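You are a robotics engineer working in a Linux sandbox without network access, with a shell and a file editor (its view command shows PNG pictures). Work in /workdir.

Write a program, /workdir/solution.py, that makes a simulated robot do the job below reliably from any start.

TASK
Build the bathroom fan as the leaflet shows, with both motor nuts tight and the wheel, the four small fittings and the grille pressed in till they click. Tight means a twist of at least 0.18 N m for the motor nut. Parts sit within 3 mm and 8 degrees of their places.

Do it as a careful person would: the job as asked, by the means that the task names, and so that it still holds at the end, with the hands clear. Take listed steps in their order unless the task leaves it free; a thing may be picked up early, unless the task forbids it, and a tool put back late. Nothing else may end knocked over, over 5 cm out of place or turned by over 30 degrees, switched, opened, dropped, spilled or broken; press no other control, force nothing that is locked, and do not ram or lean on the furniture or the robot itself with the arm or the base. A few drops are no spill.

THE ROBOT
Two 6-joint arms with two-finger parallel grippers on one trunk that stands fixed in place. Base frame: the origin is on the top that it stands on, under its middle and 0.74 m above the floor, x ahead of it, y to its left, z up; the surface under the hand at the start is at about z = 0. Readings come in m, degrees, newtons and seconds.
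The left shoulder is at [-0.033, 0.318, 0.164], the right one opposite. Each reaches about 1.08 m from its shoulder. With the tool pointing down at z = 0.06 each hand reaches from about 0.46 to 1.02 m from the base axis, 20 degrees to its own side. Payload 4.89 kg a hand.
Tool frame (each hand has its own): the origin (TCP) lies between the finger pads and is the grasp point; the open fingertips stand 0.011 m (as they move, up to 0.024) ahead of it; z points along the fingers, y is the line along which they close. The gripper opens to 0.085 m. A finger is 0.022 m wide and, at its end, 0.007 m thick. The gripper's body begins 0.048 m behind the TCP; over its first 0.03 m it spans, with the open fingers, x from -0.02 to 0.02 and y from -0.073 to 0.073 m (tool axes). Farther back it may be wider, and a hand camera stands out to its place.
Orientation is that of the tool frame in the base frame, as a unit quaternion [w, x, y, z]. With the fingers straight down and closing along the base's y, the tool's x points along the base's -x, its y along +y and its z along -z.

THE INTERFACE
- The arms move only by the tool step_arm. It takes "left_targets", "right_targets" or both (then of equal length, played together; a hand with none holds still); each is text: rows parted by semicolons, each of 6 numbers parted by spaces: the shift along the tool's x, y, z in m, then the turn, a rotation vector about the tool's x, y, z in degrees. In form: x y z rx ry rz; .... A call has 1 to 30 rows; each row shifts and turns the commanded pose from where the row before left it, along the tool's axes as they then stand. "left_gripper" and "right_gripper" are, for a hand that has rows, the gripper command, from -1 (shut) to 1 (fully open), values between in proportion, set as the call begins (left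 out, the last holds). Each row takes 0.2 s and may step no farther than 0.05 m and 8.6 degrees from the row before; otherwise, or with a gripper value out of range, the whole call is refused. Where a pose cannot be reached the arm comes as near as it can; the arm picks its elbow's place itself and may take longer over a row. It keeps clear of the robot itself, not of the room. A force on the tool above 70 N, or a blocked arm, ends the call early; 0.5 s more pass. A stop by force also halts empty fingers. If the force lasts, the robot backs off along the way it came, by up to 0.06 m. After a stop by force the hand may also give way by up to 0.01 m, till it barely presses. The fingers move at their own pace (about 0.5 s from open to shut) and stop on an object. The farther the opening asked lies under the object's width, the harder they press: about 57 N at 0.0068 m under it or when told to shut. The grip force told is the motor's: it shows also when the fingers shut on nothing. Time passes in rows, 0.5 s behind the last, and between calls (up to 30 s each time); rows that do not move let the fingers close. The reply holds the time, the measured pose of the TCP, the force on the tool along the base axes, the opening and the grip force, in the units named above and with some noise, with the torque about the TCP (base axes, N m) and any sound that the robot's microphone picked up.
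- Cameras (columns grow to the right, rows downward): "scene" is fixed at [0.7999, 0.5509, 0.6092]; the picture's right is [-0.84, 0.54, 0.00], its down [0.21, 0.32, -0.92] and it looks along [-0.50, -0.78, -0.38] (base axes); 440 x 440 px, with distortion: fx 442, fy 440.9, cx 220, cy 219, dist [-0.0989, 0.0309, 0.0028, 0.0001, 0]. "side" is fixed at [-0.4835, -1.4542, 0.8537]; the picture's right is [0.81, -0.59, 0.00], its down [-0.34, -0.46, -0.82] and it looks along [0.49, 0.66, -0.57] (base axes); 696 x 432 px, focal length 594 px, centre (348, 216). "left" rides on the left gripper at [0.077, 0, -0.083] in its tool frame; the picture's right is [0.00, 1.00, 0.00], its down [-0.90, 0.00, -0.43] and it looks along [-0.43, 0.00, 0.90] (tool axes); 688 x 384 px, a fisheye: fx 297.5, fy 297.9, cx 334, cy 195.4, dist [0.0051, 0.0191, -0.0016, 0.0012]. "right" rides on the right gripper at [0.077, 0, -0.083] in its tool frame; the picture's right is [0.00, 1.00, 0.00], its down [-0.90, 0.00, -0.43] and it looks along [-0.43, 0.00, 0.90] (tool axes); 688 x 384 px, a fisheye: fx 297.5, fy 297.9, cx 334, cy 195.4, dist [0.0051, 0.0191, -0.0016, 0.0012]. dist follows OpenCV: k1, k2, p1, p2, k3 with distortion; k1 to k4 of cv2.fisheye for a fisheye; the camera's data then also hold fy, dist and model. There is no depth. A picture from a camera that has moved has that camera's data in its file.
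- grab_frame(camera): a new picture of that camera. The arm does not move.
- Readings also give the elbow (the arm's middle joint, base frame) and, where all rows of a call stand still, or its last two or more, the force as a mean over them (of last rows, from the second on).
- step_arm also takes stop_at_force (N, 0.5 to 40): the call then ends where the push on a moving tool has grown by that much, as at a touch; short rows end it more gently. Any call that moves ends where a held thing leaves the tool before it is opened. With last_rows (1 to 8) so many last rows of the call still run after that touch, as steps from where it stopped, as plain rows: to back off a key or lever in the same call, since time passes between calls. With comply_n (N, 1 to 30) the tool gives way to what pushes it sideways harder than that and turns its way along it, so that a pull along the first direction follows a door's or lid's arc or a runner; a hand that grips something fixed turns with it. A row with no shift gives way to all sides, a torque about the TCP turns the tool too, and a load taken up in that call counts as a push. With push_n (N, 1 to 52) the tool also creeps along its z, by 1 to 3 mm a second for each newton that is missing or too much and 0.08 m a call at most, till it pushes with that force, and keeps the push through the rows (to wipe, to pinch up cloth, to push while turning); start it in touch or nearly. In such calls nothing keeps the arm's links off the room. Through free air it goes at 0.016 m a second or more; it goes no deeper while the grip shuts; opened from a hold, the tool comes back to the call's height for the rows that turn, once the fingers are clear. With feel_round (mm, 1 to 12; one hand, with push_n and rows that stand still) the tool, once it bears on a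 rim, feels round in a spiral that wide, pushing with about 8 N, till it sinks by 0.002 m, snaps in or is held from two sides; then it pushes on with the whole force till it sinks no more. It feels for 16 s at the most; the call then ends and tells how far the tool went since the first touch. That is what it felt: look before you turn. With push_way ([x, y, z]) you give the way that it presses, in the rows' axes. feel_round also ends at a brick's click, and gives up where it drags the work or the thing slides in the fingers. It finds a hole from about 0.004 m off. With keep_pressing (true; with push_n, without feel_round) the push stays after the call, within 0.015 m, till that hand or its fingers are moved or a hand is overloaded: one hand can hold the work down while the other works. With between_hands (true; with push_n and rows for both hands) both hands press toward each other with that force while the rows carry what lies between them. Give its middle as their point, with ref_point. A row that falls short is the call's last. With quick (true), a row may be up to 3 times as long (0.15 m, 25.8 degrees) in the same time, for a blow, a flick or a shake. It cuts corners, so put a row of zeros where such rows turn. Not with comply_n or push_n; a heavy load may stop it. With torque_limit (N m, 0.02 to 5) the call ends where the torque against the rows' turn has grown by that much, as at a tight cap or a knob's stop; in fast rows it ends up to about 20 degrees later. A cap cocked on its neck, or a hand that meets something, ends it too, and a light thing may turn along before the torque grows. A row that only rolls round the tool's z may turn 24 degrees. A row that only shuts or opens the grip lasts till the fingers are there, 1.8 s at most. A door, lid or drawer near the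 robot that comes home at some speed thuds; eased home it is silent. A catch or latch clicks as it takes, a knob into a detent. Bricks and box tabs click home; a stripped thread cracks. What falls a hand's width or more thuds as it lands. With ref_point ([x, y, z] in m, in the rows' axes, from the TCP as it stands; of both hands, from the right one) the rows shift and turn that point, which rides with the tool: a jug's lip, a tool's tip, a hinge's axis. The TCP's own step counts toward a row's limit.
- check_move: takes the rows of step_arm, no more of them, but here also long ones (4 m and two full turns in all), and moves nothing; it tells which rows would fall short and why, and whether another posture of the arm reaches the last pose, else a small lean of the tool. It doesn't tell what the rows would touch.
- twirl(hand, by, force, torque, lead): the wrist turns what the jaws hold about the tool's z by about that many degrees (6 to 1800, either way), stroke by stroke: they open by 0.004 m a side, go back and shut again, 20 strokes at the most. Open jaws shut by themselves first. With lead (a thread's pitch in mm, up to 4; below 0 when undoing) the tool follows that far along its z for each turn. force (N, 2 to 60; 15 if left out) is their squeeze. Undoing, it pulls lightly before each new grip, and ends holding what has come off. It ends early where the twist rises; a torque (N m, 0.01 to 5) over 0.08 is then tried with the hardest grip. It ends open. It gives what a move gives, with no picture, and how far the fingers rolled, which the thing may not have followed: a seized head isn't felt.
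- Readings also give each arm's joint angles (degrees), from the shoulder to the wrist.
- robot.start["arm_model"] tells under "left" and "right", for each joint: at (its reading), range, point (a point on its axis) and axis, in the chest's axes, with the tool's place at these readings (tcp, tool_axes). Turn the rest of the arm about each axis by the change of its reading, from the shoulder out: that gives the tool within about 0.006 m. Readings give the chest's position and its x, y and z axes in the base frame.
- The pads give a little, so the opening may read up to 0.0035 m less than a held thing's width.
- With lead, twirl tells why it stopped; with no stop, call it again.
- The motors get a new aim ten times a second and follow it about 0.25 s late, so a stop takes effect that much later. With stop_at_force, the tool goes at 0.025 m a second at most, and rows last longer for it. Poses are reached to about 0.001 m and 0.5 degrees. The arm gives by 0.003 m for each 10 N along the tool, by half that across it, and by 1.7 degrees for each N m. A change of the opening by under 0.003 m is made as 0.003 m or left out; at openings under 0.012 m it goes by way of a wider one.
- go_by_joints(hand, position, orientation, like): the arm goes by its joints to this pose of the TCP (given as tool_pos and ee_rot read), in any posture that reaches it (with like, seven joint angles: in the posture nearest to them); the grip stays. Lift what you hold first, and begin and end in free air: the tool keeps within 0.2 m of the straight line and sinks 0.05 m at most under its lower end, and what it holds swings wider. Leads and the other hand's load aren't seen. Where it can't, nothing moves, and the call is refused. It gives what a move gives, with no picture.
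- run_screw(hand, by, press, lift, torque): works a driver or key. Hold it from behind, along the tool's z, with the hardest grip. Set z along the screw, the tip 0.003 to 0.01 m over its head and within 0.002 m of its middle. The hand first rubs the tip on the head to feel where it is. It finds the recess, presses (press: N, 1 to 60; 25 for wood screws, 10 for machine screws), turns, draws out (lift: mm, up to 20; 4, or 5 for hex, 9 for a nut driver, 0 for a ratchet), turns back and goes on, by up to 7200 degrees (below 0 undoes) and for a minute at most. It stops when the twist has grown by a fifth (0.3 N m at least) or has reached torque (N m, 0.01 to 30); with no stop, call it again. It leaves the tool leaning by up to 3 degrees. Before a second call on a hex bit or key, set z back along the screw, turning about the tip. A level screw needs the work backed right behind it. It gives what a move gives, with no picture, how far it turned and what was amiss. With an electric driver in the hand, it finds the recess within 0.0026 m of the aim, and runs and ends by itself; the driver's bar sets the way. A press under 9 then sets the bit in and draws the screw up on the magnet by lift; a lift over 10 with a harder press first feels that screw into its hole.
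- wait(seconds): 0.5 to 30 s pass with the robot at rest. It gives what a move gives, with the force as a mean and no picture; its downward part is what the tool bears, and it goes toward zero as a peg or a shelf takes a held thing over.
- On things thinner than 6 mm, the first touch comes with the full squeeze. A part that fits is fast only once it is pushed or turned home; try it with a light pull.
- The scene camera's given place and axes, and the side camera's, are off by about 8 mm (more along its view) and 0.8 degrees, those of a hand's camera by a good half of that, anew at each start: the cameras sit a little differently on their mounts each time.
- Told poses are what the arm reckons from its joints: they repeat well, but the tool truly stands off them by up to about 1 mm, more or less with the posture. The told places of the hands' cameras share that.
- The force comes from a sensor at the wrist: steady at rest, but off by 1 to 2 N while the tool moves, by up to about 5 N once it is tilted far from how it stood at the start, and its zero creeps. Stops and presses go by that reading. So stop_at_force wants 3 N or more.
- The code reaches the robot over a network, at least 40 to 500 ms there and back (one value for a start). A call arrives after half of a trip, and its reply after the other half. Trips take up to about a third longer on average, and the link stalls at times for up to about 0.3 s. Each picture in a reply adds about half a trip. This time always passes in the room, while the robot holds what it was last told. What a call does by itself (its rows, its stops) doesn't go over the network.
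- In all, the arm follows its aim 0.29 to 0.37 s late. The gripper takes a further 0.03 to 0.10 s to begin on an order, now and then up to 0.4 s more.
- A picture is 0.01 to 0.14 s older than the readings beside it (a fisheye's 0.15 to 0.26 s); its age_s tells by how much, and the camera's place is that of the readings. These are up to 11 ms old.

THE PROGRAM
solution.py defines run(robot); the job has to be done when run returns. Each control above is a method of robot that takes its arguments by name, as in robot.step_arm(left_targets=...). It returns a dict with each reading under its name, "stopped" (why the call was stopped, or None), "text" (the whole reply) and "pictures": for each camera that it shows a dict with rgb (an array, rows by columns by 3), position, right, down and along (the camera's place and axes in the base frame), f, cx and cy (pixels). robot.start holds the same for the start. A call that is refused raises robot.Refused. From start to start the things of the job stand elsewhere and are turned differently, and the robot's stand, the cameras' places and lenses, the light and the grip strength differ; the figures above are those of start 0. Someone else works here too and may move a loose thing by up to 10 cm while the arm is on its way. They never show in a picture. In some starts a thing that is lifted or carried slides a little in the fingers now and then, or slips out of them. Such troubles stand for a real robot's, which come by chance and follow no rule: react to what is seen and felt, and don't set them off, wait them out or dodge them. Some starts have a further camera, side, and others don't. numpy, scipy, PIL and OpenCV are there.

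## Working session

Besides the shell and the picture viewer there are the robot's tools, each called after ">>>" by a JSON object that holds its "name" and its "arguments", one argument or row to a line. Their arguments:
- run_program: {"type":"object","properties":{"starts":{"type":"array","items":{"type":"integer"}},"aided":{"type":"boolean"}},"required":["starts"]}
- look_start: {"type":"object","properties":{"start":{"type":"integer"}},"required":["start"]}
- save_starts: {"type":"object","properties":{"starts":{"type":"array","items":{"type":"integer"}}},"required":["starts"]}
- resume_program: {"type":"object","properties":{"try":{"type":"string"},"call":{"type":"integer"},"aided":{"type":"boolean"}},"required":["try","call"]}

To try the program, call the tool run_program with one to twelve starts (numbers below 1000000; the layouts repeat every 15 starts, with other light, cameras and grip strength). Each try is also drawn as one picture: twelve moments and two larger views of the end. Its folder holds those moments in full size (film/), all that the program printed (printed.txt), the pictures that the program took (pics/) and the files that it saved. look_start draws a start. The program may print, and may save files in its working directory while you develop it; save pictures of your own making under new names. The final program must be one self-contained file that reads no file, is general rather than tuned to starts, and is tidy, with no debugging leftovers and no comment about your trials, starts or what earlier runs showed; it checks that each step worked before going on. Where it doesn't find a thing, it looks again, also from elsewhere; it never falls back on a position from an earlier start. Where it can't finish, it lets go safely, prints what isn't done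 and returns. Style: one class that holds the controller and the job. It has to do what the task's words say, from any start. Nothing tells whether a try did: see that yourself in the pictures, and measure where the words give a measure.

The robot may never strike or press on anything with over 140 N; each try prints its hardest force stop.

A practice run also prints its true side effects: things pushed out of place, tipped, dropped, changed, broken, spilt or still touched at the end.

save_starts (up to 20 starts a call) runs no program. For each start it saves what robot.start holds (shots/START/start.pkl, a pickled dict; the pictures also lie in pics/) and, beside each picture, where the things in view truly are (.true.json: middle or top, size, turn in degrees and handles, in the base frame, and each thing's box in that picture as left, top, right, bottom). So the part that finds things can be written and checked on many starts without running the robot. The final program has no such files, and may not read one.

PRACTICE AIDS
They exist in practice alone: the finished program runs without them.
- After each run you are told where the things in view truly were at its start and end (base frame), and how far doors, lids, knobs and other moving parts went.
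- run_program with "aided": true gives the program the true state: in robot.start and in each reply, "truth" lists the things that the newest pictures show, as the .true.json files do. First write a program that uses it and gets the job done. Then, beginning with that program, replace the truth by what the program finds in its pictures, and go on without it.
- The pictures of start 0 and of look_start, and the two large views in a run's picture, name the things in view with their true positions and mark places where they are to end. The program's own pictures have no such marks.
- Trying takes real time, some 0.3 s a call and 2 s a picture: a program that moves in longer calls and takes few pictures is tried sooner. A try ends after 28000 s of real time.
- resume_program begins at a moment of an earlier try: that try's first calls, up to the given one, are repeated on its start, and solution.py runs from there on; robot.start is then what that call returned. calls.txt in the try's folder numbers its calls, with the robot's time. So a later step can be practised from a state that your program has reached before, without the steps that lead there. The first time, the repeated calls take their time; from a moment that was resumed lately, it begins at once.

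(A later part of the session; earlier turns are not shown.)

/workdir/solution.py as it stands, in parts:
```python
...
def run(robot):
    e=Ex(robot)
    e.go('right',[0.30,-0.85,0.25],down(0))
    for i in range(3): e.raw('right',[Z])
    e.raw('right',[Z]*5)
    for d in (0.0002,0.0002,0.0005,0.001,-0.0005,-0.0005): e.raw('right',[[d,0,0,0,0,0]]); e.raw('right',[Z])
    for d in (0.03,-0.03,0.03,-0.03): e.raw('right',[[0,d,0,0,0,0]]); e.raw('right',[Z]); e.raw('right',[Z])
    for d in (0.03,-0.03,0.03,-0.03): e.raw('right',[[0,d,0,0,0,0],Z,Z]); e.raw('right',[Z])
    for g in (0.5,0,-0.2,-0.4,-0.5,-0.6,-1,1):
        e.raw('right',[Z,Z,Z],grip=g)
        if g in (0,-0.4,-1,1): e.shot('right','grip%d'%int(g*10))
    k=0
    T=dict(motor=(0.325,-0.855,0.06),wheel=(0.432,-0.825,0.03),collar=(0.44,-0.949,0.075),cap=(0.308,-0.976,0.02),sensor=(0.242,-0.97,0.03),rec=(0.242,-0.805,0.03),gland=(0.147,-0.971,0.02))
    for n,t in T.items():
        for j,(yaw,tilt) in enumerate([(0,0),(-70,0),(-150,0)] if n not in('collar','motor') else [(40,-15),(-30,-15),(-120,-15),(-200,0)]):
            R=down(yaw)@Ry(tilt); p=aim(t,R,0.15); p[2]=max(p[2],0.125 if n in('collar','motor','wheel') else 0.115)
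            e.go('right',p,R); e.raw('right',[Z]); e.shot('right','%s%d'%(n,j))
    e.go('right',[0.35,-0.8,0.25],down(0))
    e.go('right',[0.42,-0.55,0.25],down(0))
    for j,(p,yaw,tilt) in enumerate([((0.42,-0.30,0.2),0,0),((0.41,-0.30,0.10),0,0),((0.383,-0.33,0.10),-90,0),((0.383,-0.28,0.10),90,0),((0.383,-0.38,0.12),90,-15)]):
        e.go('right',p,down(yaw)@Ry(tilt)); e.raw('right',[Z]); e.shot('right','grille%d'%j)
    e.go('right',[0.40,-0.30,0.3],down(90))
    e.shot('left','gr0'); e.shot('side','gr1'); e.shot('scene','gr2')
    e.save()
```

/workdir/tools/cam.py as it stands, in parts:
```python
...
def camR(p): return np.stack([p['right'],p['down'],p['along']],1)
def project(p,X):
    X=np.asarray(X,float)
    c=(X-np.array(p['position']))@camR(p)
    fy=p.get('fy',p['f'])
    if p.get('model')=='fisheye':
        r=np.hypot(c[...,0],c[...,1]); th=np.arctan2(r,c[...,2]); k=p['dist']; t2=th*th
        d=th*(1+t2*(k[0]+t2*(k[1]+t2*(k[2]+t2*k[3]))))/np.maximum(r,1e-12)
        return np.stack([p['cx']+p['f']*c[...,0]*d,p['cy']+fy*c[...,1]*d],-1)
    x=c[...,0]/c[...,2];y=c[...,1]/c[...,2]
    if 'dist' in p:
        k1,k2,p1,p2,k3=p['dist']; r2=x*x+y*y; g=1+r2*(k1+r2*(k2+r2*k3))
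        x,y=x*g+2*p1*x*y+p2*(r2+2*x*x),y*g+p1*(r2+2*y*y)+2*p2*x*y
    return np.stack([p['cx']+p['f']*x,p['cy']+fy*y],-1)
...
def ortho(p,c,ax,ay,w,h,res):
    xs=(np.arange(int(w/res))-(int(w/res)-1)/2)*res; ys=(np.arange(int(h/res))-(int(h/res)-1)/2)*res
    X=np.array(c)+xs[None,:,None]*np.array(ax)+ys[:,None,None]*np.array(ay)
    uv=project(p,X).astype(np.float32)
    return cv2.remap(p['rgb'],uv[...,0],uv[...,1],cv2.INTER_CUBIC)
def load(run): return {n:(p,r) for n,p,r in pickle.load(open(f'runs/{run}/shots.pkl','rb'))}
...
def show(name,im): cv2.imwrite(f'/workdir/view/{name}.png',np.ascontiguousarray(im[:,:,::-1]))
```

View /workdir/view/a.png

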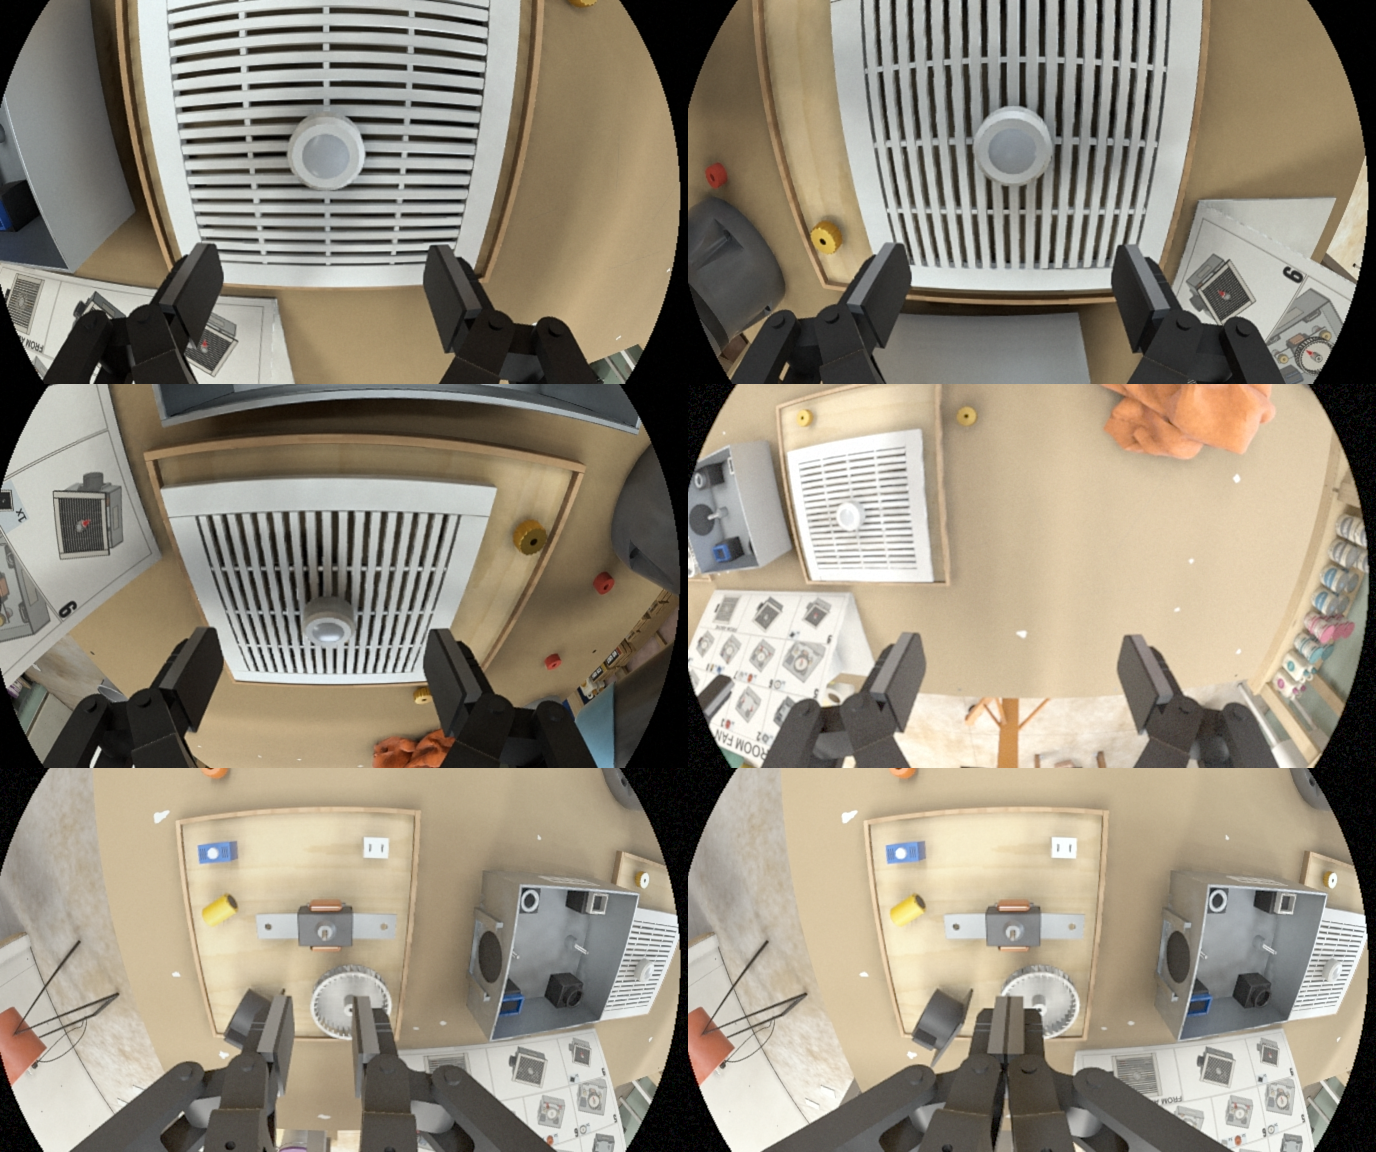

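```bash
cd /workdir; mkdir -p src; cat > tools/core0.py <<'E'
"""offline prototype of the shape model + edge fit"""
import numpy as np, cv2
from scipy.spatial.transform import Rotation as Rot
from cam import project, ray, camR, load, show, onz, tri, ortho
def box(x0,x1,y0,y1,z0,z1,col): return ('box',np.array([x0,y0,z0])/1e3,np.array([x1,y1,z1])/1e3,np.array(col,float))
def cyl(u,v,r,w0,w1,col,ri=0.,axis=2): return ('cyl',np.array([u,v,r,ri,w0,w1])/1e3,axis,np.array(col,float))
def frame(cx,cy,hx,hy,t,z0,z1,col):
    return [box(cx-hx-t,cx-hx,cy-hy-t,cy+hy+t,z0,z1,col),box(cx+hx,cx+hx+t,cy-hy-t,cy+hy+t,z0,z1,col),
            box(cx-hx-t,cx+hx+t,cy-hy-t,cy-hy,z0,z1,col),box(cx-hx-t,cx+hx+t,cy+hy,cy+hy+t,z0,z1,col)]
PERM={0:[1,2,0],1:[2,0,1],2:[0,1,2]}
def cast(shape,o,D):
    n=len(D);T=np.full(n,np.inf);N=np.zeros((n,3));C=np.zeros((n,3))
    D=np.where(np.abs(D)<1e-9,1e-9,D)
    for s in shape:
        if s[0]=='box':
            a=(s[1]-o)/D;b=(s[2]-o)/D;lo=np.minimum(a,b);t=lo.max(1)
            m=(t<np.maximum(a,b).min(1))&(t>0)&(t<T)
            k=lo[m].argmax(1);nn=np.zeros((m.sum(),3));nn[np.arange(len(k)),k]=-np.sign(D[m,k])
            T[m]=t[m];N[m]=nn;C[m]=s[3]
        else:
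            u,v,r,ri,w0,w1=s[1];pm=PERM[s[2]];oo=o[pm]-[u,v,0];d=D[:,pm]
            a=d[:,0]**2+d[:,1]**2;b=d[:,:2]@oo[:2];c=oo[0]**2+oo[1]**2
            for rr,sg in ((r,-1),(ri,1)):
                if rr<=0: continue
                q=b*b-a*(c-rr*rr);t=(-b+sg*np.sqrt(np.maximum(q,0)))/a;w=oo[2]+t*d[:,2]
                m=(q>0)&(t>0)&(w>w0)&(w<w1)&(t<T)
                nn=np.zeros((m.sum(),3));nn[:,pm[:2]]=-sg*(oo[:2]+t[m,None]*d[m,:2])/rr
                T[m]=t[m];N[m]=nn;C[m]=s[3]
            t=(np.where(d[:,2]<0,w1,w0)-oo[2])/d[:,2];rad=np.hypot(oo[0]+t*d[:,0],oo[1]+t*d[:,1])
            m=(t>0)&(rad<r)&(rad>=ri)&(t<T)
            nn=np.zeros((m.sum(),3));nn[:,pm[2]]=-np.sign(d[m,2]);T[m]=t[m];N[m]=nn;C[m]=s[3]
    return T,N,C
def outline(shape,o,step,counts=None):
    P=[];Tn=[];cs=[]
    def cnt(L,mn):
        k=counts[len(cs)] if counts is not None else max(mn,int(L/step)); cs.append(k); return k
    def seg(a,b):
        L=np.linalg.norm(b-a);k=cnt(L,0 if L<0.0015 else 1)
        if k: P.append(a+(b-a)*((np.arange(k)+.5)/k)[:,None]);Tn.append(np.tile((b-a)/L,(k,1)))
    for s in shape:
        if s[0]=='box':
            for ax in range(3):
                i,j=PERM[ax][:2]
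                for p in (1,2):
                    for q in (1,2):
                        a=s[1].copy();a[i]=s[p][i];a[j]=s[q][j];b=a.copy();b[ax]=s[2][ax];seg(a,b)
        else:
            u,v,r,ri,w0,w1=s[1];inv=np.argsort(PERM[s[2]]);oo=o[PERM[s[2]]]-[u,v,0]
            for rr in (r,ri):
                if rr<=0: continue
                for w in (w0,w1):
                    k=cnt(6.28*rr,12);a=np.arange(k)*2*np.pi/k
                    P.append(np.stack([u+rr*np.cos(a),v+rr*np.sin(a),np.full(k,w)],1)[:,inv]);Tn.append(np.stack([-np.sin(a),np.cos(a),0*a],1)[:,inv])
            da=np.arccos(min(1,r/max(np.hypot(*oo[:2]),1e-9)))
            for a in np.arctan2(oo[1],oo[0])+np.array([da,-da]):
                e=np.array([u+r*np.cos(a),v+r*np.sin(a),w0]);f=e.copy();f[2]=w1;seg(e[inv],f[inv])
    return np.vstack(P),np.vstack(Tn),cs
GROUND=np.array([165,140,100.])
def shade(N,C,hit,R):
    up=(N@R.T)[:,2]
    return np.where(hit[:,None],C*(0.62+0.38*np.clip(up,-0.5,1))[:,None],GROUND)
def edges(shape,pose,pic,step=0.003,mincon=18):
    R,t=pose;o=R.T@(pic['position']-t)
    P,T,cs=outline(shape,o,step)
    V=P-o;L=np.linalg.norm(V,axis=1);V/=L[:,None];S=np.cross(V,T);sn=np.linalg.norm(S,axis=1);S/=np.maximum(sn,1e-9)[:,None]
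    e=0.002
    ta,na,ca=cast(shape,o,V+e*S);tb,nb,cb=cast(shape,o,V-e*S)
    near=np.minimum(ta,tb)
    d=shade(na,ca,np.isfinite(ta),R)-shade(nb,cb,np.isfinite(tb),R);dn=np.linalg.norm(d,axis=1)
    W=P@R.T+t;uv=project(pic,W);n=project(pic,W+1e-4*S@R.T)-uv;tg=project(pic,W+1e-4*T@R.T)-uv
    tg/=np.maximum(np.linalg.norm(tg,axis=1),1e-12)[:,None];nn=np.stack([-tg[:,1],tg[:,0]],1);nn*=np.sign((nn*n).sum(1))[:,None]
    h,w=pic['rgb'].shape[:2]
    ok=(np.abs(near-L)<0.004)&(near>L-0.0015)&(dn>mincon)&(sn>0.3)&(uv[:,0]>6)&(uv[:,0]<w-7)&(uv[:,1]>6)&(uv[:,1]<h-7)&(np.hypot(uv[:,0]-pic['cx'],uv[:,1]-pic['cy'])<325)
    if 'mask' in pic:
        ui=np.clip(uv.round().astype(int),0,[w-1,h-1]);ok&=~pic['mask'][ui[:,1],ui[:,0]]
    i=np.flatnonzero(ok)
    return dict(i=i,cs=cs,P=P[i],uv=uv[i],n=nn[i],d=d[i]/dn[i,None],o=o)
def search(pic,E,L):
    if 'f32' not in pic: pic['f32']=pic['rgb'].astype(np.float32)
    s=np.arange(-L-1,L+1.01,0.5);n=E['n'];tg=np.stack([-n[:,1],n[:,0]],1)
    prof=0
    for k in (-1,0,1):
        g=(E['uv'][:,None]+s[None,:,None]*n[:,None]+k*tg[:,None]).astype(np.float32)
        prof=prof+cv2.remap(pic['f32'],g[...,0],g[...,1],cv2.INTER_CUBIC)/3
    v=(prof*E['d'][:,None]).sum(2);g=v[:,2:]-v[:,:-2];s=s[1:-1]
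    pk=np.zeros_like(g,bool);pk[:,1:-1]=(g[:,1:-1]>=g[:,2:])&(g[:,1:-1]>g[:,:-2])
    sc=np.where(pk&(g>4),np.sqrt(np.maximum(g,0))*np.exp(-0.5*(s/(0.7*L))**2),0);k=np.clip(sc.argmax(1),1,len(s)-2);r=np.arange(len(k))
    a,b,c=g[r,k-1],g[r,k],g[r,k+1];off=s[k]+0.5*np.clip(0.5*(a-c)/np.minimum(a-2*b+c,-1e-6),-1,1)
    return off,np.where(sc[r,k]>0,np.clip(b/25,0,1),0)
def q2R(q): return Rot.from_quat([q[1],q[2],q[3],q[0]]).as_matrix()
def recal(p,x):
    q=dict(p);R=camR(p);q['position']=p['position']+R@x[:3];R=R@Rot.from_rotvec(x[3:6]).as_matrix()
    q['right'],q['down'],q['along']=R.T
    if len(x)>6: q['f']=p['f']*(1+x[6]);q['fy']=p['fy']*(1+x[6])
    return q
def fmask(p):
    m=np.zeros(p['rgb'].shape[:2],np.uint8)
    cv2.fillPoly(m,[np.array([[190,235],[228,235],[230,290],[200,384],[25,384],[75,305],[140,295]]),np.array([[418,235],[455,235],[505,300],[575,305],[615,384],[440,384],[418,290]])],1)
    p['mask']=m>0
def overlay(pic,Es,z=2,roi=None,gam=0.7):
    im=(255*(pic['rgb']/255.)**gam).astype(np.uint8);im=cv2.resize(im,None,fx=z,fy=z,interpolation=cv2.INTER_CUBIC)
    for E in Es:
        for u in E['uv']: cv2.circle(im,tuple((((u+.5)*z-.5)*8).round().astype(int).tolist()),7,(255,0,255),-1,cv2.LINE_AA,3)
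    if roi is not None: im=cv2.getRectSubPix(im,(int(2*roi[2]*z),int(2*roi[2]*z)),(roi[0]*z,roi[1]*z))
    return im
def Rz(a): return Rot.from_euler('z',a,degrees=True).as_matrix()
def gfit(build,x0,sig,pics,Ls=(8,6,4,3,2,2),step=0.003,verbose=True):
    """build(x)->(list of (shape,pose)), camera correction; x: dict"""
    keys=list(sig);x=dict(x0)
    for L in Ls:
        objs,cx=build(x);data=[]
        for p in pics:
            q=recal(p,cx)
            for j,(sh,po) in enumerate(objs):
                E=edges(sh,po,q,step)
                if len(E['i'])<3: continue
                off,w=search(q,E,L);data.append((p,j,E,E['uv']+off[:,None]*E['n'],w))
        def res(x):
            objs,cx=build(x);out=[]
            for p,j,E,tgt,w in data:
                sh,(R,t)=objs[j]
                key=(j,id(p));sk=np.concatenate([np.r_[s[1],s[2]] for s in sh])
                if key not in cache or not np.array_equal(cache[key][0],sk): cache[key]=(sk,outline(sh,E['o'],step,E['cs'])[0][E['i']])
                out.append(((project(recal(p,cx),cache[key][1]@R.T+t)-tgt)*E['n']).sum(1))
            return np.concatenate(out)
        cache={};w=np.concatenate([d[4] for d in data]);r0=res(x)
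        J=np.stack([(res({**x,k:x[k]+sig[k]*1e-3})-r0)/1e-3 for k in keys],1)
        pr=np.array([(x[k]-x0[k])/sig[k] for k in keys]);dx=np.zeros(len(keys))
        for it in range(8):
            r=r0+J@dx;ww=w/(1+(r/(L*0.25))**2)
            H=J.T@(J*ww[:,None])+np.eye(len(keys))*0.25;dx=-np.linalg.solve(H,J.T@(ww*r0)+0.25*pr)
        for k,d in zip(keys,dx): x[k]+=d*sig[k]
    r=r0+J@dx
    if verbose:
        sd=np.sqrt(np.diag(np.linalg.inv(H)))*0.5
        print('n',len(r),'found %.2f'%np.mean(w>0),'mad %.2f'%np.median(np.abs(r[w>0])),' '.join('%s=%.2f(%.2f)'%(k,x[k],s*sig[k]) for k,s in zip(keys,sd)))
    return x
E
cat > tools/m_cal.py <<'E'
import sys; sys.path.insert(0,'tools')
from core0 import *
import pickle
S=load('003_start0');S4=load('004_start0')
pics=[S['house%d'%k][0] for k in range(11)]
for p in pics: fmask(p)
G=(170,175,180)
def build(x):
    sh=frame(0,0,x['hx']-x['t'],x['hy']-x['t'],x['t'],0,x['H'],G)+[box(-x['hx'],x['hx'],-x['hy'],x['hy'],0,2,(140,145,150))]
    return [(sh,(Rz(x['yaw']),np.array([x['x'],x['y'],0])/1e3))],np.r_[np.array([x['c0'],x['c1'],x['c2']])/1e3,np.radians([x['r0'],x['r1'],x['r2']]),x['f']/100]
x0=dict(hx=95,hy=95,t=2,H=82,yaw=-86,x=349.4,y=-558.5,c0=0,c1=0,c2=0,r0=0,r1=0,r2=0,f=0)
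sig=dict(x=5,y=5,yaw=2,c0=3,c1=3,c2=3,r0=.5,r1=.5,r2=.5)
x=gfit(build,x0,sig,pics,(14,12,10,8,6,4,3,2),0.006)
x=gfit(build,x,dict(sig,hx=2,hy=2,t=1,H=2),pics,(3,2,2),0.006)
gfit(build,x,dict(sig,hx=2,hy=2,t=1,H=2,f=1),pics,(3,2,2),0.006)
o,cx=build(x)
pickle.dump(x,open('view/cal0.pkl','wb'))
ims=[overlay(q,[edges(*o[0],q,0.006)],1) for q in [recal(pics[k],cx) for k in (1,4,8,10)]]
show('a',np.vstack([np.hstack(ims[:2]),np.hstack(ims[2:])]))
E
time python3 tools/m_cal.py
```

```text
n 1994 found 0.63 mad 0.46 x=343.88(0.04) y=-564.34(0.03) yaw=-86.40(0.02) c0=-0.24(0.08) c1=-2.36(0.07) c2=-1.59(0.04) r0=-0.42(0.02) r1=-0.04(0.02) r2=0.06(0.02)
n 1986 found 0.64 mad 0.35 x=344.49(0.04) y=-564.33(0.04) yaw=-86.41(0.02) c0=0.37(0.09) c1=-2.27(0.21) c2=-0.10(0.44) r0=-0.36(0.02) r1=-0.05(0.02) r2=0.05(0.02) hx=95.88(0.04) hy=95.26(0.05) t=2.46(0.03) H=80.58(0.47)
n 1987 found 0.65 mad 0.37 x=344.55(0.05) y=-564.34(0.04) yaw=-86.41(0.02) c0=0.27(0.11) c1=-1.20(0.21) c2=-2.52(0.47) r0=-0.36(0.02) r1=-0.01(0.03) r2=0.06(0.02) hx=95.92(0.04) hy=95.24(0.05) t=2.47(0.03) H=82.93(0.47) f=0.19(0.09)
real	0m1.799s
user	0m1.699s
sys	0m0.140s
```

View /workdir/view/a.png

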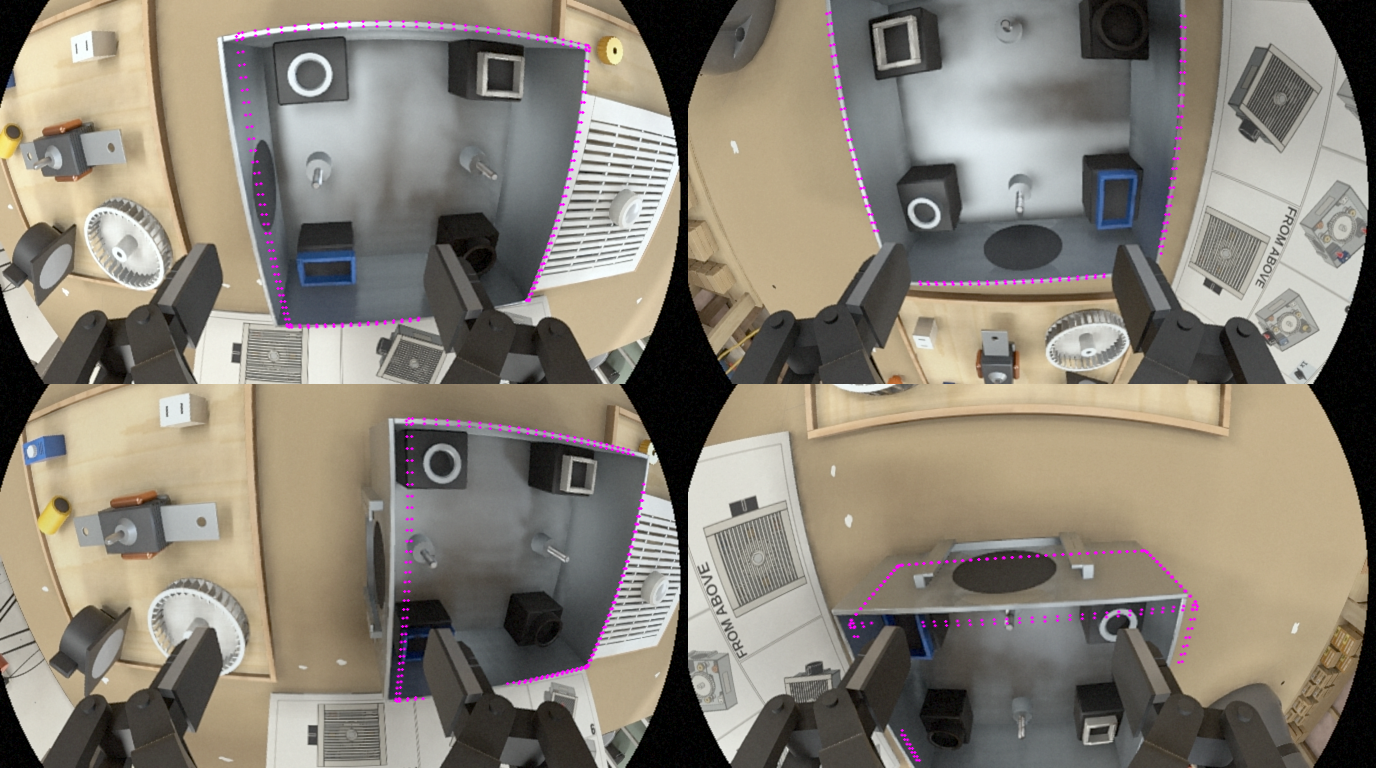

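```bash
cd /workdir; sed -i 's/x0=dict(hx=95,hy=95,t=2,H=82,yaw=-86,x=349.4,y=-558.5/x0=dict(hx=100,hy=95,t=2,H=82,yaw=-86.4,x=344.5,y=-568.5/' tools/m_cal.py; cat >> tools/m_cal.py <<'E'
R,t=o[0][1]
def oh(k,z,res=0.0004):
    im=ortho(recal(pics[k],cx),t+[0,0,z],R[:,0],-R[:,1],0.24,0.2,res);im=(255*(im/255.)**0.55).astype(np.uint8)
    for g in range(-100,101,20):
        u=int(round(g/1e3/res+im.shape[1]/2-.5));v=int(round(-g/1e3/res+im.shape[0]/2-.5))
        im[::4,u]=(255,0,0)
        if 0<=v<im.shape[0]: im[v,::4]=(255,0,0)
        cv2.putText(im,str(g),(u,10),0,.35,(255,255,0));cv2.putText(im,str(g),(0,v),0,.35,(255,255,0))
    return im
show('a',np.vstack([np.hstack([oh(1,0.05),oh(3,0.05)]),np.hstack([oh(4,0.05),oh(5,0.05)])]))
E
python3 tools/m_cal.py
```

```text
n 2042 found 0.92 mad 0.46 x=348.79(0.03) y=-563.85(0.02) yaw=-86.38(0.02) c0=5.50(0.07) c1=1.72(0.06) c2=0.43(0.03) r0=-0.42(0.02) r1=-0.11(0.02) r2=0.01(0.01)
n 2046 found 0.92 mad 0.37 x=348.86(0.03) y=-563.85(0.03) yaw=-86.39(0.02) c0=5.61(0.06) c1=0.44(0.12) c2=2.98(0.23) r0=-0.44(0.02) r1=-0.14(0.02) r2=-0.01(0.01) hx=100.26(0.03) hy=95.32(0.03) t=2.50(0.02) H=79.09(0.24)
n 2045 found 0.92 mad 0.38 x=348.86(0.03) y=-563.88(0.03) yaw=-86.40(0.02) c0=5.82(0.07) c1=0.26(0.12) c2=3.92(0.26) r0=-0.46(0.02) r1=-0.20(0.02) r2=-0.02(0.01) hx=100.26(0.03) hy=95.27(0.03) t=2.49(0.02) H=78.91(0.24) f=-0.34(0.06)
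```

View /workdir/view/a.png

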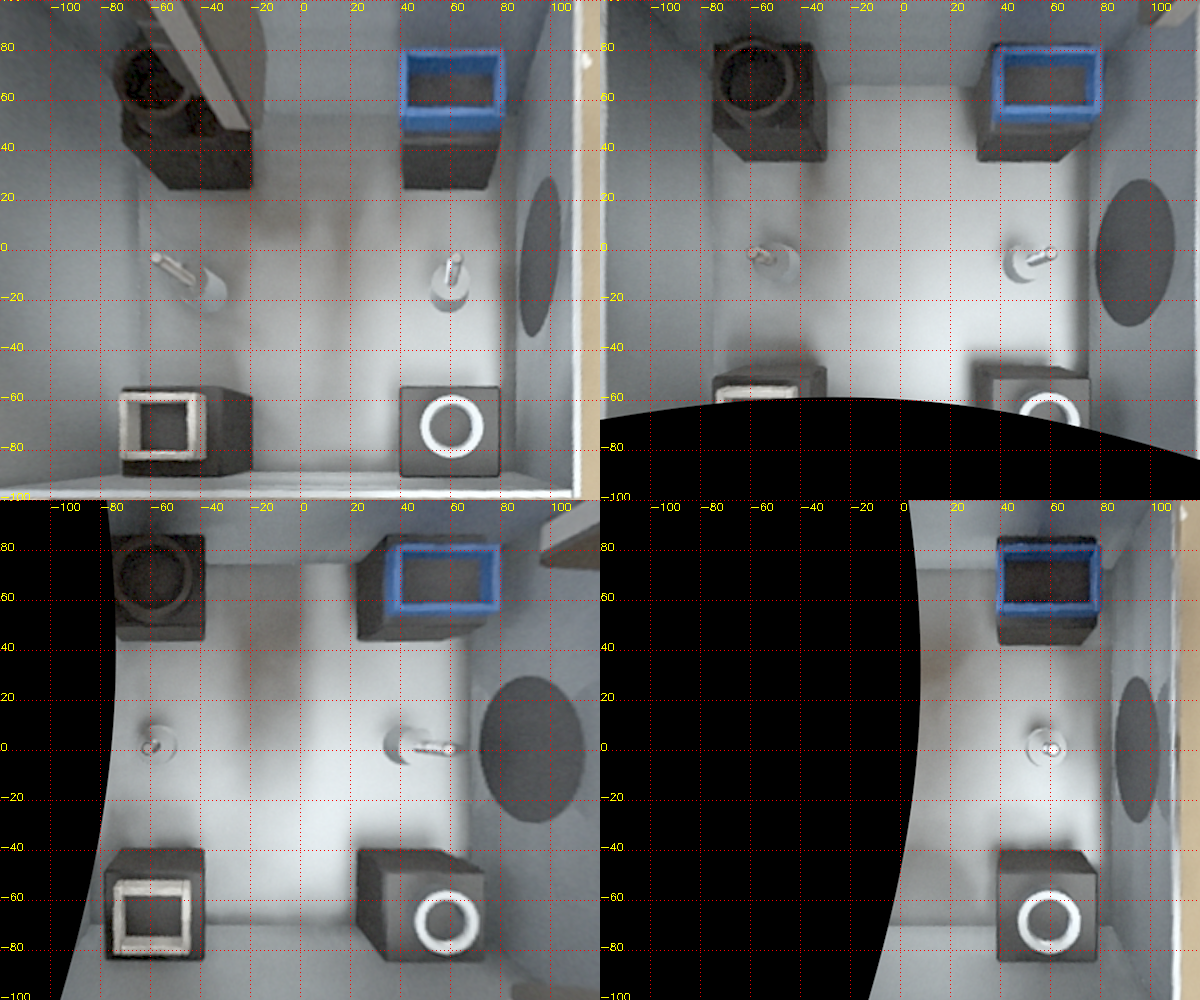

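```bash
cd /workdir; cat > tools/m_house.py <<'E'
import sys; sys.path.insert(0,'tools')
from core0 import *
import pickle
S=load('003_start0');S4=load('004_start0')
pics=[S['house%d'%k][0] for k in range(11)]
for p in pics: fmask(p)
G=(170,175,180);K=(30,30,30)
def shape(x):
    g=type('o',(),x)
    sh=frame(0,0,g.hx-g.t,g.hy-g.t,g.t,0,g.H,G)+[box(-g.hx,g.hx,-g.hy,g.hy,0,g.fl,(140,145,150))]
    for n,sx,sy in (('a',1,-1),('b',-1,-1),('c',1,1),('d',-1,1)):
        cx,cy=sx*x[n+'x'],sy*x[n+'y']
        sh.append(box(cx-x[n+'px'],cx+x[n+'px'],cy-x[n+'py'],cy+x[n+'py'],g.fl,x[n+'z'],K))
    sh.append(cyl(g.ax,-g.ay,g.aro,g.az,g.at,(200,205,210),g.ari))
    sh+=frame(-g.bx,-g.by,g.bix,g.biy,g.bw,g.bz,g.bt,(200,195,180))
    sh+=frame(g.cx,g.cy,g.cix,g.ciy,g.cw,g.cz,g.ct,(30,70,170))
    sh.append(cyl(-g.dx,g.dy,g.dro,g.dz,g.dt,(80,80,80),g.dri))
    for s in (-1,1):
        sh+=[cyl(s*g.sx,0,g.br,g.fl,g.bh,(200,200,200)),cyl(s*g.sx,0,g.sr,g.bh,g.sh,(250,250,250))]
    sh.append(cyl(0,g.oz,g.orad,g.hx-g.t-0.3,g.hx+0.3,K,axis=0))
    return sh
def build(x):
    return [(shape(x),(Rz(x['yaw']),np.array([x['x'],x['y'],0])/1e3))],np.r_[np.array([x['c0'],x['c1'],x['c2']])/1e3,np.radians([x['r0'],x['r1'],x['r2']]),x['f']/100]
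x0=pickle.load(open('view/cal0.pkl','rb'))
geo=dict(fl=2,ax=60,ay=69,bx=60,by=69,cx=60,cy=69,dx=60,dy=69,apx=21,apy=19,bpx=21,bpy=19,cpx=21,cpy=19,dpx=21,dpy=19,az=40,bz=40,cz=40,dz=40,aro=13,ari=9.5,at=48,bix=12.5,biy=10.5,bw=3,bt=50,cix=18.5,ciy=10.5,cw=3,ct=50,dro=16,dri=13,dt=50,sx=61,br=9,bh=16,sr=3,sh=46,oz=43,orad=30)
x0.update(geo)
sig=dict(x=5,y=5,yaw=2,c0=3,c1=3,c2=3,r0=.5,r1=.5,r2=.5,hx=1,hy=1,t=1,H=2,**{k:2 for k in geo});sig['fl']=0.2
x=gfit(build,x0,sig,pics,(10,8,8,6,6,4,3),0.004,False)
x=gfit(build,x,sig,pics,(3,2,2),0.003)
pickle.dump(x,open('view/cal1.pkl','wb'))
o,cx=build(x)
ims=[overlay(q,[edges(*o[0],q,0.003)],2,(u,190,190)) for q,u in [(recal(pics[k],cx),u) for k,u in ((1,400),(4,340))]]
show('a',np.hstack(ims))
E
time python3 tools/m_house.py
```

```text
n 10533 found 0.88 mad 0.41 x=348.82(0.02) y=-563.94(0.02) yaw=-86.40(0.01) c0=5.76(0.04) c1=0.65(0.07) c2=2.90(0.13) r0=-0.40(0.01) r1=-0.18(0.01) r2=-0.03(0.01) hx=100.19(0.02) hy=95.22(0.02) t=2.50(0.02) H=79.37(0.14) fl=1.55(0.14) ax=60.17(0.03) ay=70.50(0.03) bx=59.89(0.04) by=70.23(0.03) cx=60.29(0.03) cy=70.11(0.04) dx=59.87(0.05) dy=72.03(0.06) apx=21.83(0.05) apy=17.74(0.05) bpx=21.60(0.05) bpy=17.51(0.05) cpx=21.41(0.04) cpy=17.45(0.05) dpx=21.43(0.05) dpy=19.52(0.05) az=43.57(0.18) bz=37.64(0.17) cz=46.57(0.15) dz=37.14(0.18) aro=12.64(0.03) ari=9.01(0.04) at=46.43(0.16) bix=12.40(0.04) biy=10.39(0.03) bw=3.16(0.04) bt=46.34(0.16) cix=18.62(0.03) ciy=10.59(0.02) cw=2.90(0.03) ct=46.63(0.15) dro=16.30(0.08) dri=14.47(0.08) dt=46.88(0.17) sx=62.28(0.04) br=9.03(0.04) bh=17.02(0.21) sr=1.84(0.03) sh=43.58(0.17) oz=38.21(0.15) orad=30.93(0.03)
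real	0m21.562s
user	0m22.545s
sys	0m0.126s
```

View /workdir/view/a.png

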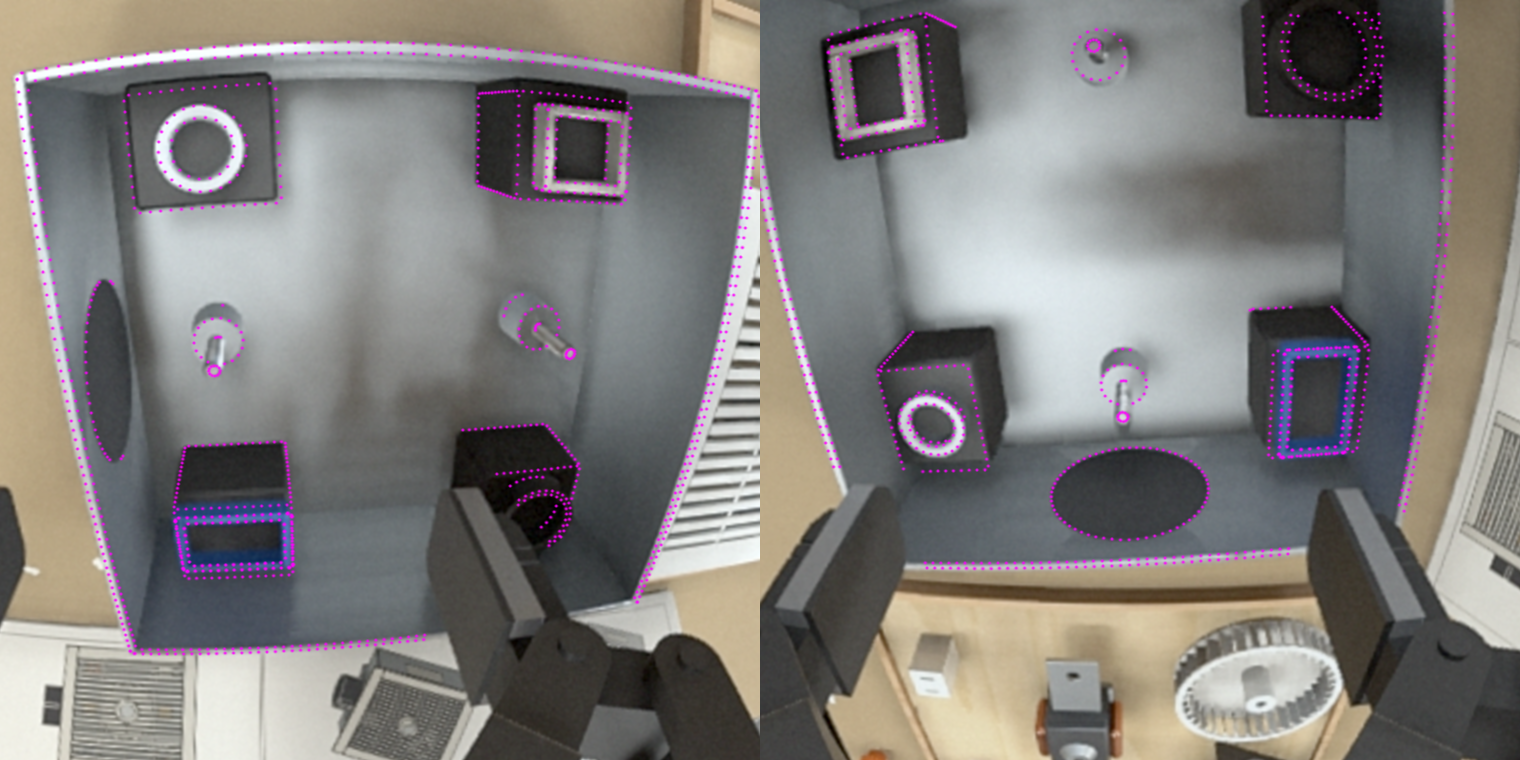

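```bash
cd /workdir; cat > tools/m_parts.py <<'E'
import sys; sys.path.insert(0,'tools')
from core0 import *
import pickle
S=load('003_start0');S4=load('004_start0')
for v in list(S.values())+list(S4.values()): fmask(v[0])
c=pickle.load(open('view/cal1.pkl','rb'))
CK=['c0','c1','c2','r0','r1','r2']
def camx(x): return np.r_[np.array([x['c0'],x['c1'],x['c2']])/1e3,np.radians([x['r0'],x['r1'],x['r2']])]
def P(x,n,z=6): return (Rz(x[n+'w']),np.array([x[n+'x'],x[n+'y'],z])/1e3)
def build(x):
    return [([box(-18,18,-10,10,0,30,(40,80,180)),cyl(0,0,5,30,32,(240,240,240))],P(x,'s')),([box(-12,12,-10,10,0,30,(235,235,230))],P(x,'r')),
      ([cyl(0,0,x['gr'],0,28,(230,105,50),x['gi'])],P(x,'g',0)),([cyl(0,0,50,x['wz']-1,x['wz'],(230,230,225),x['wi']),cyl(0,0,50,0,2,(170,170,165)),cyl(0,0,x['hr'],2,26,(230,230,225),x['hi']),cyl(0,0,x['hi']+.1,2,25.9,(20,20,20))],P(x,'w'))],camx(x)
x0=dict({k:c[k] for k in CK},sx=242,sy=-970,sw=-90,rx=242,ry=-805,rw=-90,gx=147,gy=-971,gw=0,wx=432,wy=-825,ww=0,gr=12,gi=5,wz=20,wi=46,hr=8,hi=3)
sig={k:2 for k in x0 if k not in('gw','ww')}
for k in CK[3:]: sig[k]=.4
pics=[S4[n+str(j)][0] for n in('sensor','rec','gland','wheel') for j in range(3)]+[S4['motor%d'%j][0] for j in range(4)]
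if __name__=='__main__':
    x=gfit(build,x0,sig,pics,(8,6,4,3,2,2),0.002)
    pickle.dump(x,open('view/cal2.pkl','wb'))
    cx=camx(x)
    def oh(p,t,yaw,w,h,res,gam=0.6,vert=False):
        R=Rz(yaw)
        im=ortho(recal(p,cx),np.array(t)/1e3,R[:,0],np.array([0,0,-1.]) if vert else -R[:,1],w,h,res);im=(255*(im/255.)**gam).astype(np.uint8)
        for g in range(-120,121,10):
            u=int(round(g/1e3/res+im.shape[1]/2-.5));v=int(round(-g/1e3/res+im.shape[0]/2-.5))
            if 0<=u<im.shape[1]: im[::5,u]=(255,0,0);cv2.putText(im,str(g),(u,10),0,.3,(255,255,0))
            if 0<=v<im.shape[0]: im[v,::5]=(255,0,0);cv2.putText(im,str(g),(0,v),0,.3,(255,255,0))
        return im
    a=np.hstack([oh(S4['motor%d'%j][0],(325,-855,30),-90,.18,.08,.0003) for j in (0,2)])
    a2=np.hstack([oh(S4['motor%d'%j][0],(325,-855,44),-90,.18,.08,.0003) for j in (1,3)])
    b=np.hstack([oh(S4['collar%d'%j][0],(440,-949,90),-124,.12,.12,.0003,.45) for j in (0,2,3)])
    show('a',np.vstack([a,a2,b]))
E
time python3 tools/m_parts.py
```

```text
n 9491 found 0.92 mad 0.31 c0=5.90(0.03) c1=2.05(0.03) c2=2.18(0.02) r0=-0.22(0.01) r1=-0.27(0.01) r2=-0.13(0.00) sx=241.19(0.02) sy=-970.29(0.02) sw=-90.29(0.11) rx=241.29(0.03) ry=-805.48(0.03) rw=-89.98(0.16) gx=146.63(0.03) gy=-971.27(0.03) wx=431.21(0.01) wy=-825.48(0.01) gr=11.64(0.03) gi=5.52(0.03) wz=21.74(0.02) wi=45.79(0.01) hr=8.95(0.02) hi=3.01(0.03)
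real	0m2.101s
user	0m2.773s
sys	0m0.127s
```

View /workdir/view/a.png

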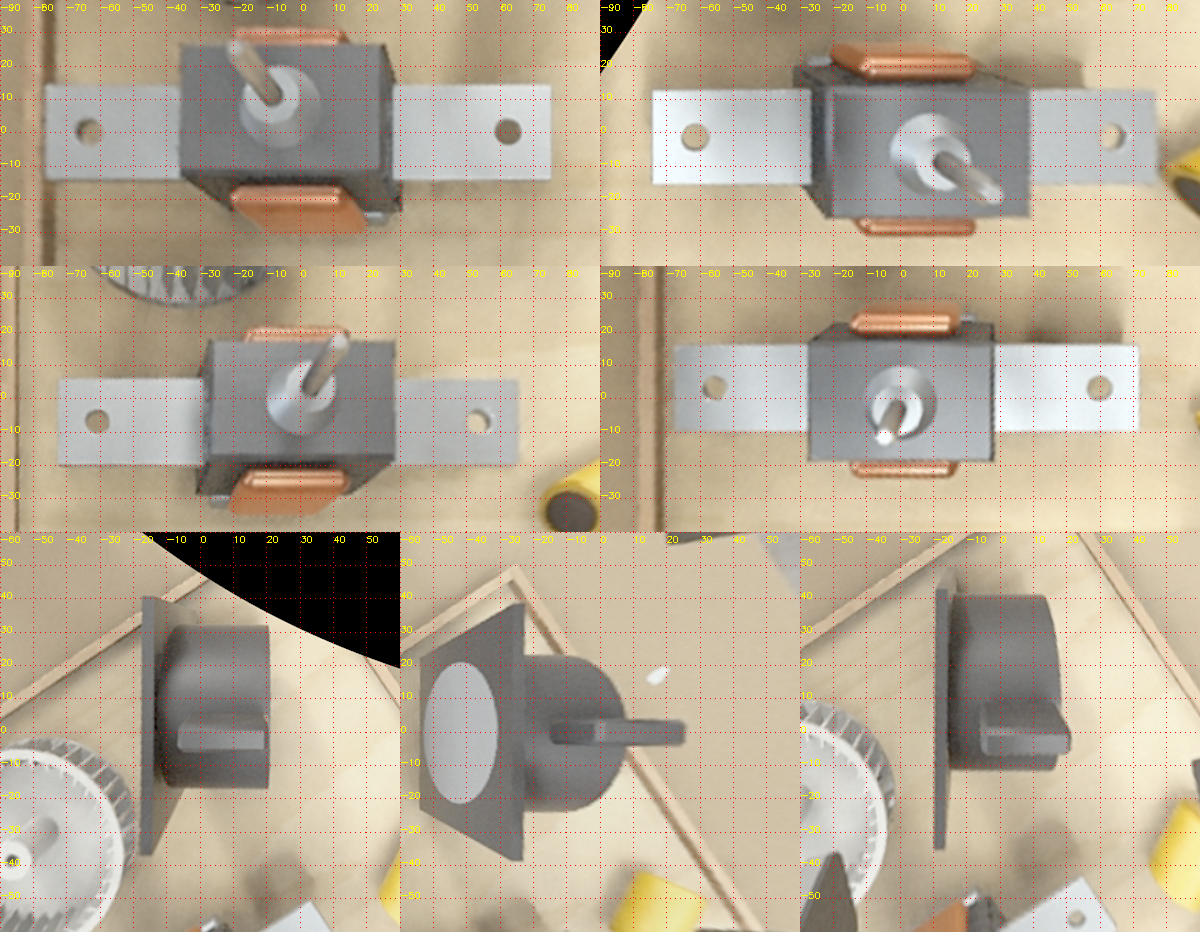

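```bash
cd /workdir; cat > tools/m_parts2.py <<'E'
import sys; sys.path.insert(0,'tools')
from m_parts import *
c=pickle.load(open('view/cal2.pkl','rb'));cx=camx(c)
def run(shape,x0,pics,z,Ls=(10,8,6,4,3,2,2),fixed=(),step=0.002,camfree=False):
    b=lambda x:([(shape(type('o',(),x)),(Rz(x['w']),np.array([x['x'],x['y'],z])/1e3))],cx)
    x=gfit(b,x0,{k:2 for k in x0 if k not in fixed},pics,Ls,step)
    return b(x)[0][0]
def ov(o,p,r,z):
    q=recal(p,cx);u=project(q,o[1][1]+[0,0,.04]);return overlay(q,[edges(*o,q,0.003)],z,(u[0],u[1],r),.5)
K=(45,45,48)
def motor(g):
    sh=[box(-g.bx,g.bx,-g.by,g.by,0,g.bz,(70,72,78)),box(-g.sx,g.sx,-g.sy,g.sy,g.sz-2,g.sz,(175,180,185)),box(-g.kx,g.kx,-g.ky,g.ky,4,g.kz,(170,80,40)),cyl(0,0,g.cr,g.bz,g.cz,(170,175,180)),cyl(0,0,3,g.cz,g.top,(120,110,100))]
    return sh+[cyl(s*g.hx,0,g.hr,g.sz-1,g.sz+.05,(130,105,70)) for s in(-1,1)]
pm=[S4['motor%d'%j][0] for j in range(4)]+[S4['wheel1'][0],S4['wheel2'][0],S4['rec1'][0]]
om=run(motor,dict(x=324.3,y=-855.4,w=-90,bx=28,by=18,bz=38,sx=75,sy=14,sz=26,kx=16,ky=25,kz=32,cr=7,cz=44,top=64,hx=62,hr=3.7),pm,6)
def collar(g):
    return [box(-21,g.f1,-g.fy,g.fy,0,g.fz,K),cyl(0,g.cz,g.r,g.f1,g.c1,K,g.r-2,axis=0),box(g.t0,g.t1,-g.ty,g.ty,g.cz+g.r-1,g.tz,(90,90,90)),cyl(0,g.cz,g.dr,-21.2,-21,(130,130,130),axis=0)]
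pc=[S4['collar%d'%j][0] for j in (0,2,3)]+[S4[k][0] for k in('cap1','cap2','wheel0','wheel1','wheel2','motor1','motor2','sensor1')]
oc=run(collar,dict(x=439.5,y=-949,w=-124,f1=-17,fy=42,fz=76,cz=37,r=33,c1=21,t0=-7,t1=19,ty=3.5,tz=90,dr=30),pc,6)
def grille(g):
    W=(215,215,215)
    return frame(0,0,g.hx-g.b,g.hy-g.b,g.b,g.z1-3,g.z1,W)+[box(-g.hx+5,g.hx-5,-g.hy+5,g.hy-5,g.z1-3,g.z1-2,(120,120,120)),cyl(0,0,g.kr,g.z1,g.kz,(240,240,240))]
pg=[S4['grille%d'%j][0] for j in range(5)]
og=run(grille,dict(x=382.5,y=-300,w=-90,hx=111,hy=106,b=18,z1=14,kr=17,kz=32),pg,6,fixed=('hx',))
show('a',np.vstack([np.hstack([ov(om,pm[0],120,1.6),ov(om,pm[2],120,1.6),ov(og,pg[4],192,1),ov(og,pg[0],192,1)]),np.hstack([ov(oc,pc[j],120,1.6) for j in (0,1,3,4)])]))
E
time python3 tools/m_parts2.py
```

```text
n 2697 found 0.90 mad 0.31 x=324.37(0.01) y=-855.40(0.02) w=-90.01(0.02) bx=28.00(0.03) by=18.05(0.02) bz=38.20(0.04) sx=74.59(0.03) sy=13.90(0.02) sz=25.99(0.03) kx=15.57(0.06) ky=24.92(0.03) kz=34.53(0.07) cr=7.05(0.03) cz=45.27(0.07) top=62.05(0.13) hx=61.95(0.04) hr=4.02(0.03)
n 2632 found 0.93 mad 0.19 x=439.49(0.01) y=-949.24(0.02) w=-124.41(0.02) f1=-17.06(0.03) fy=41.96(0.03) fz=75.47(0.03) cz=37.43(0.04) r=33.87(0.05) c1=20.95(0.03) t0=-5.95(0.07) t1=19.47(0.07) ty=2.74(0.04) tz=89.72(0.05) dr=30.56(0.02)
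n 3345 found 0.95 mad 0.24 x=382.27(0.01) y=-300.33(0.01) w=-90.07(0.01) hy=105.84(0.02) b=20.51(0.02) z1=13.46(0.02) kr=19.99(0.02) kz=30.03(0.08)
real	0m2.728s
user	0m2.860s
sys	0m0.053s
```

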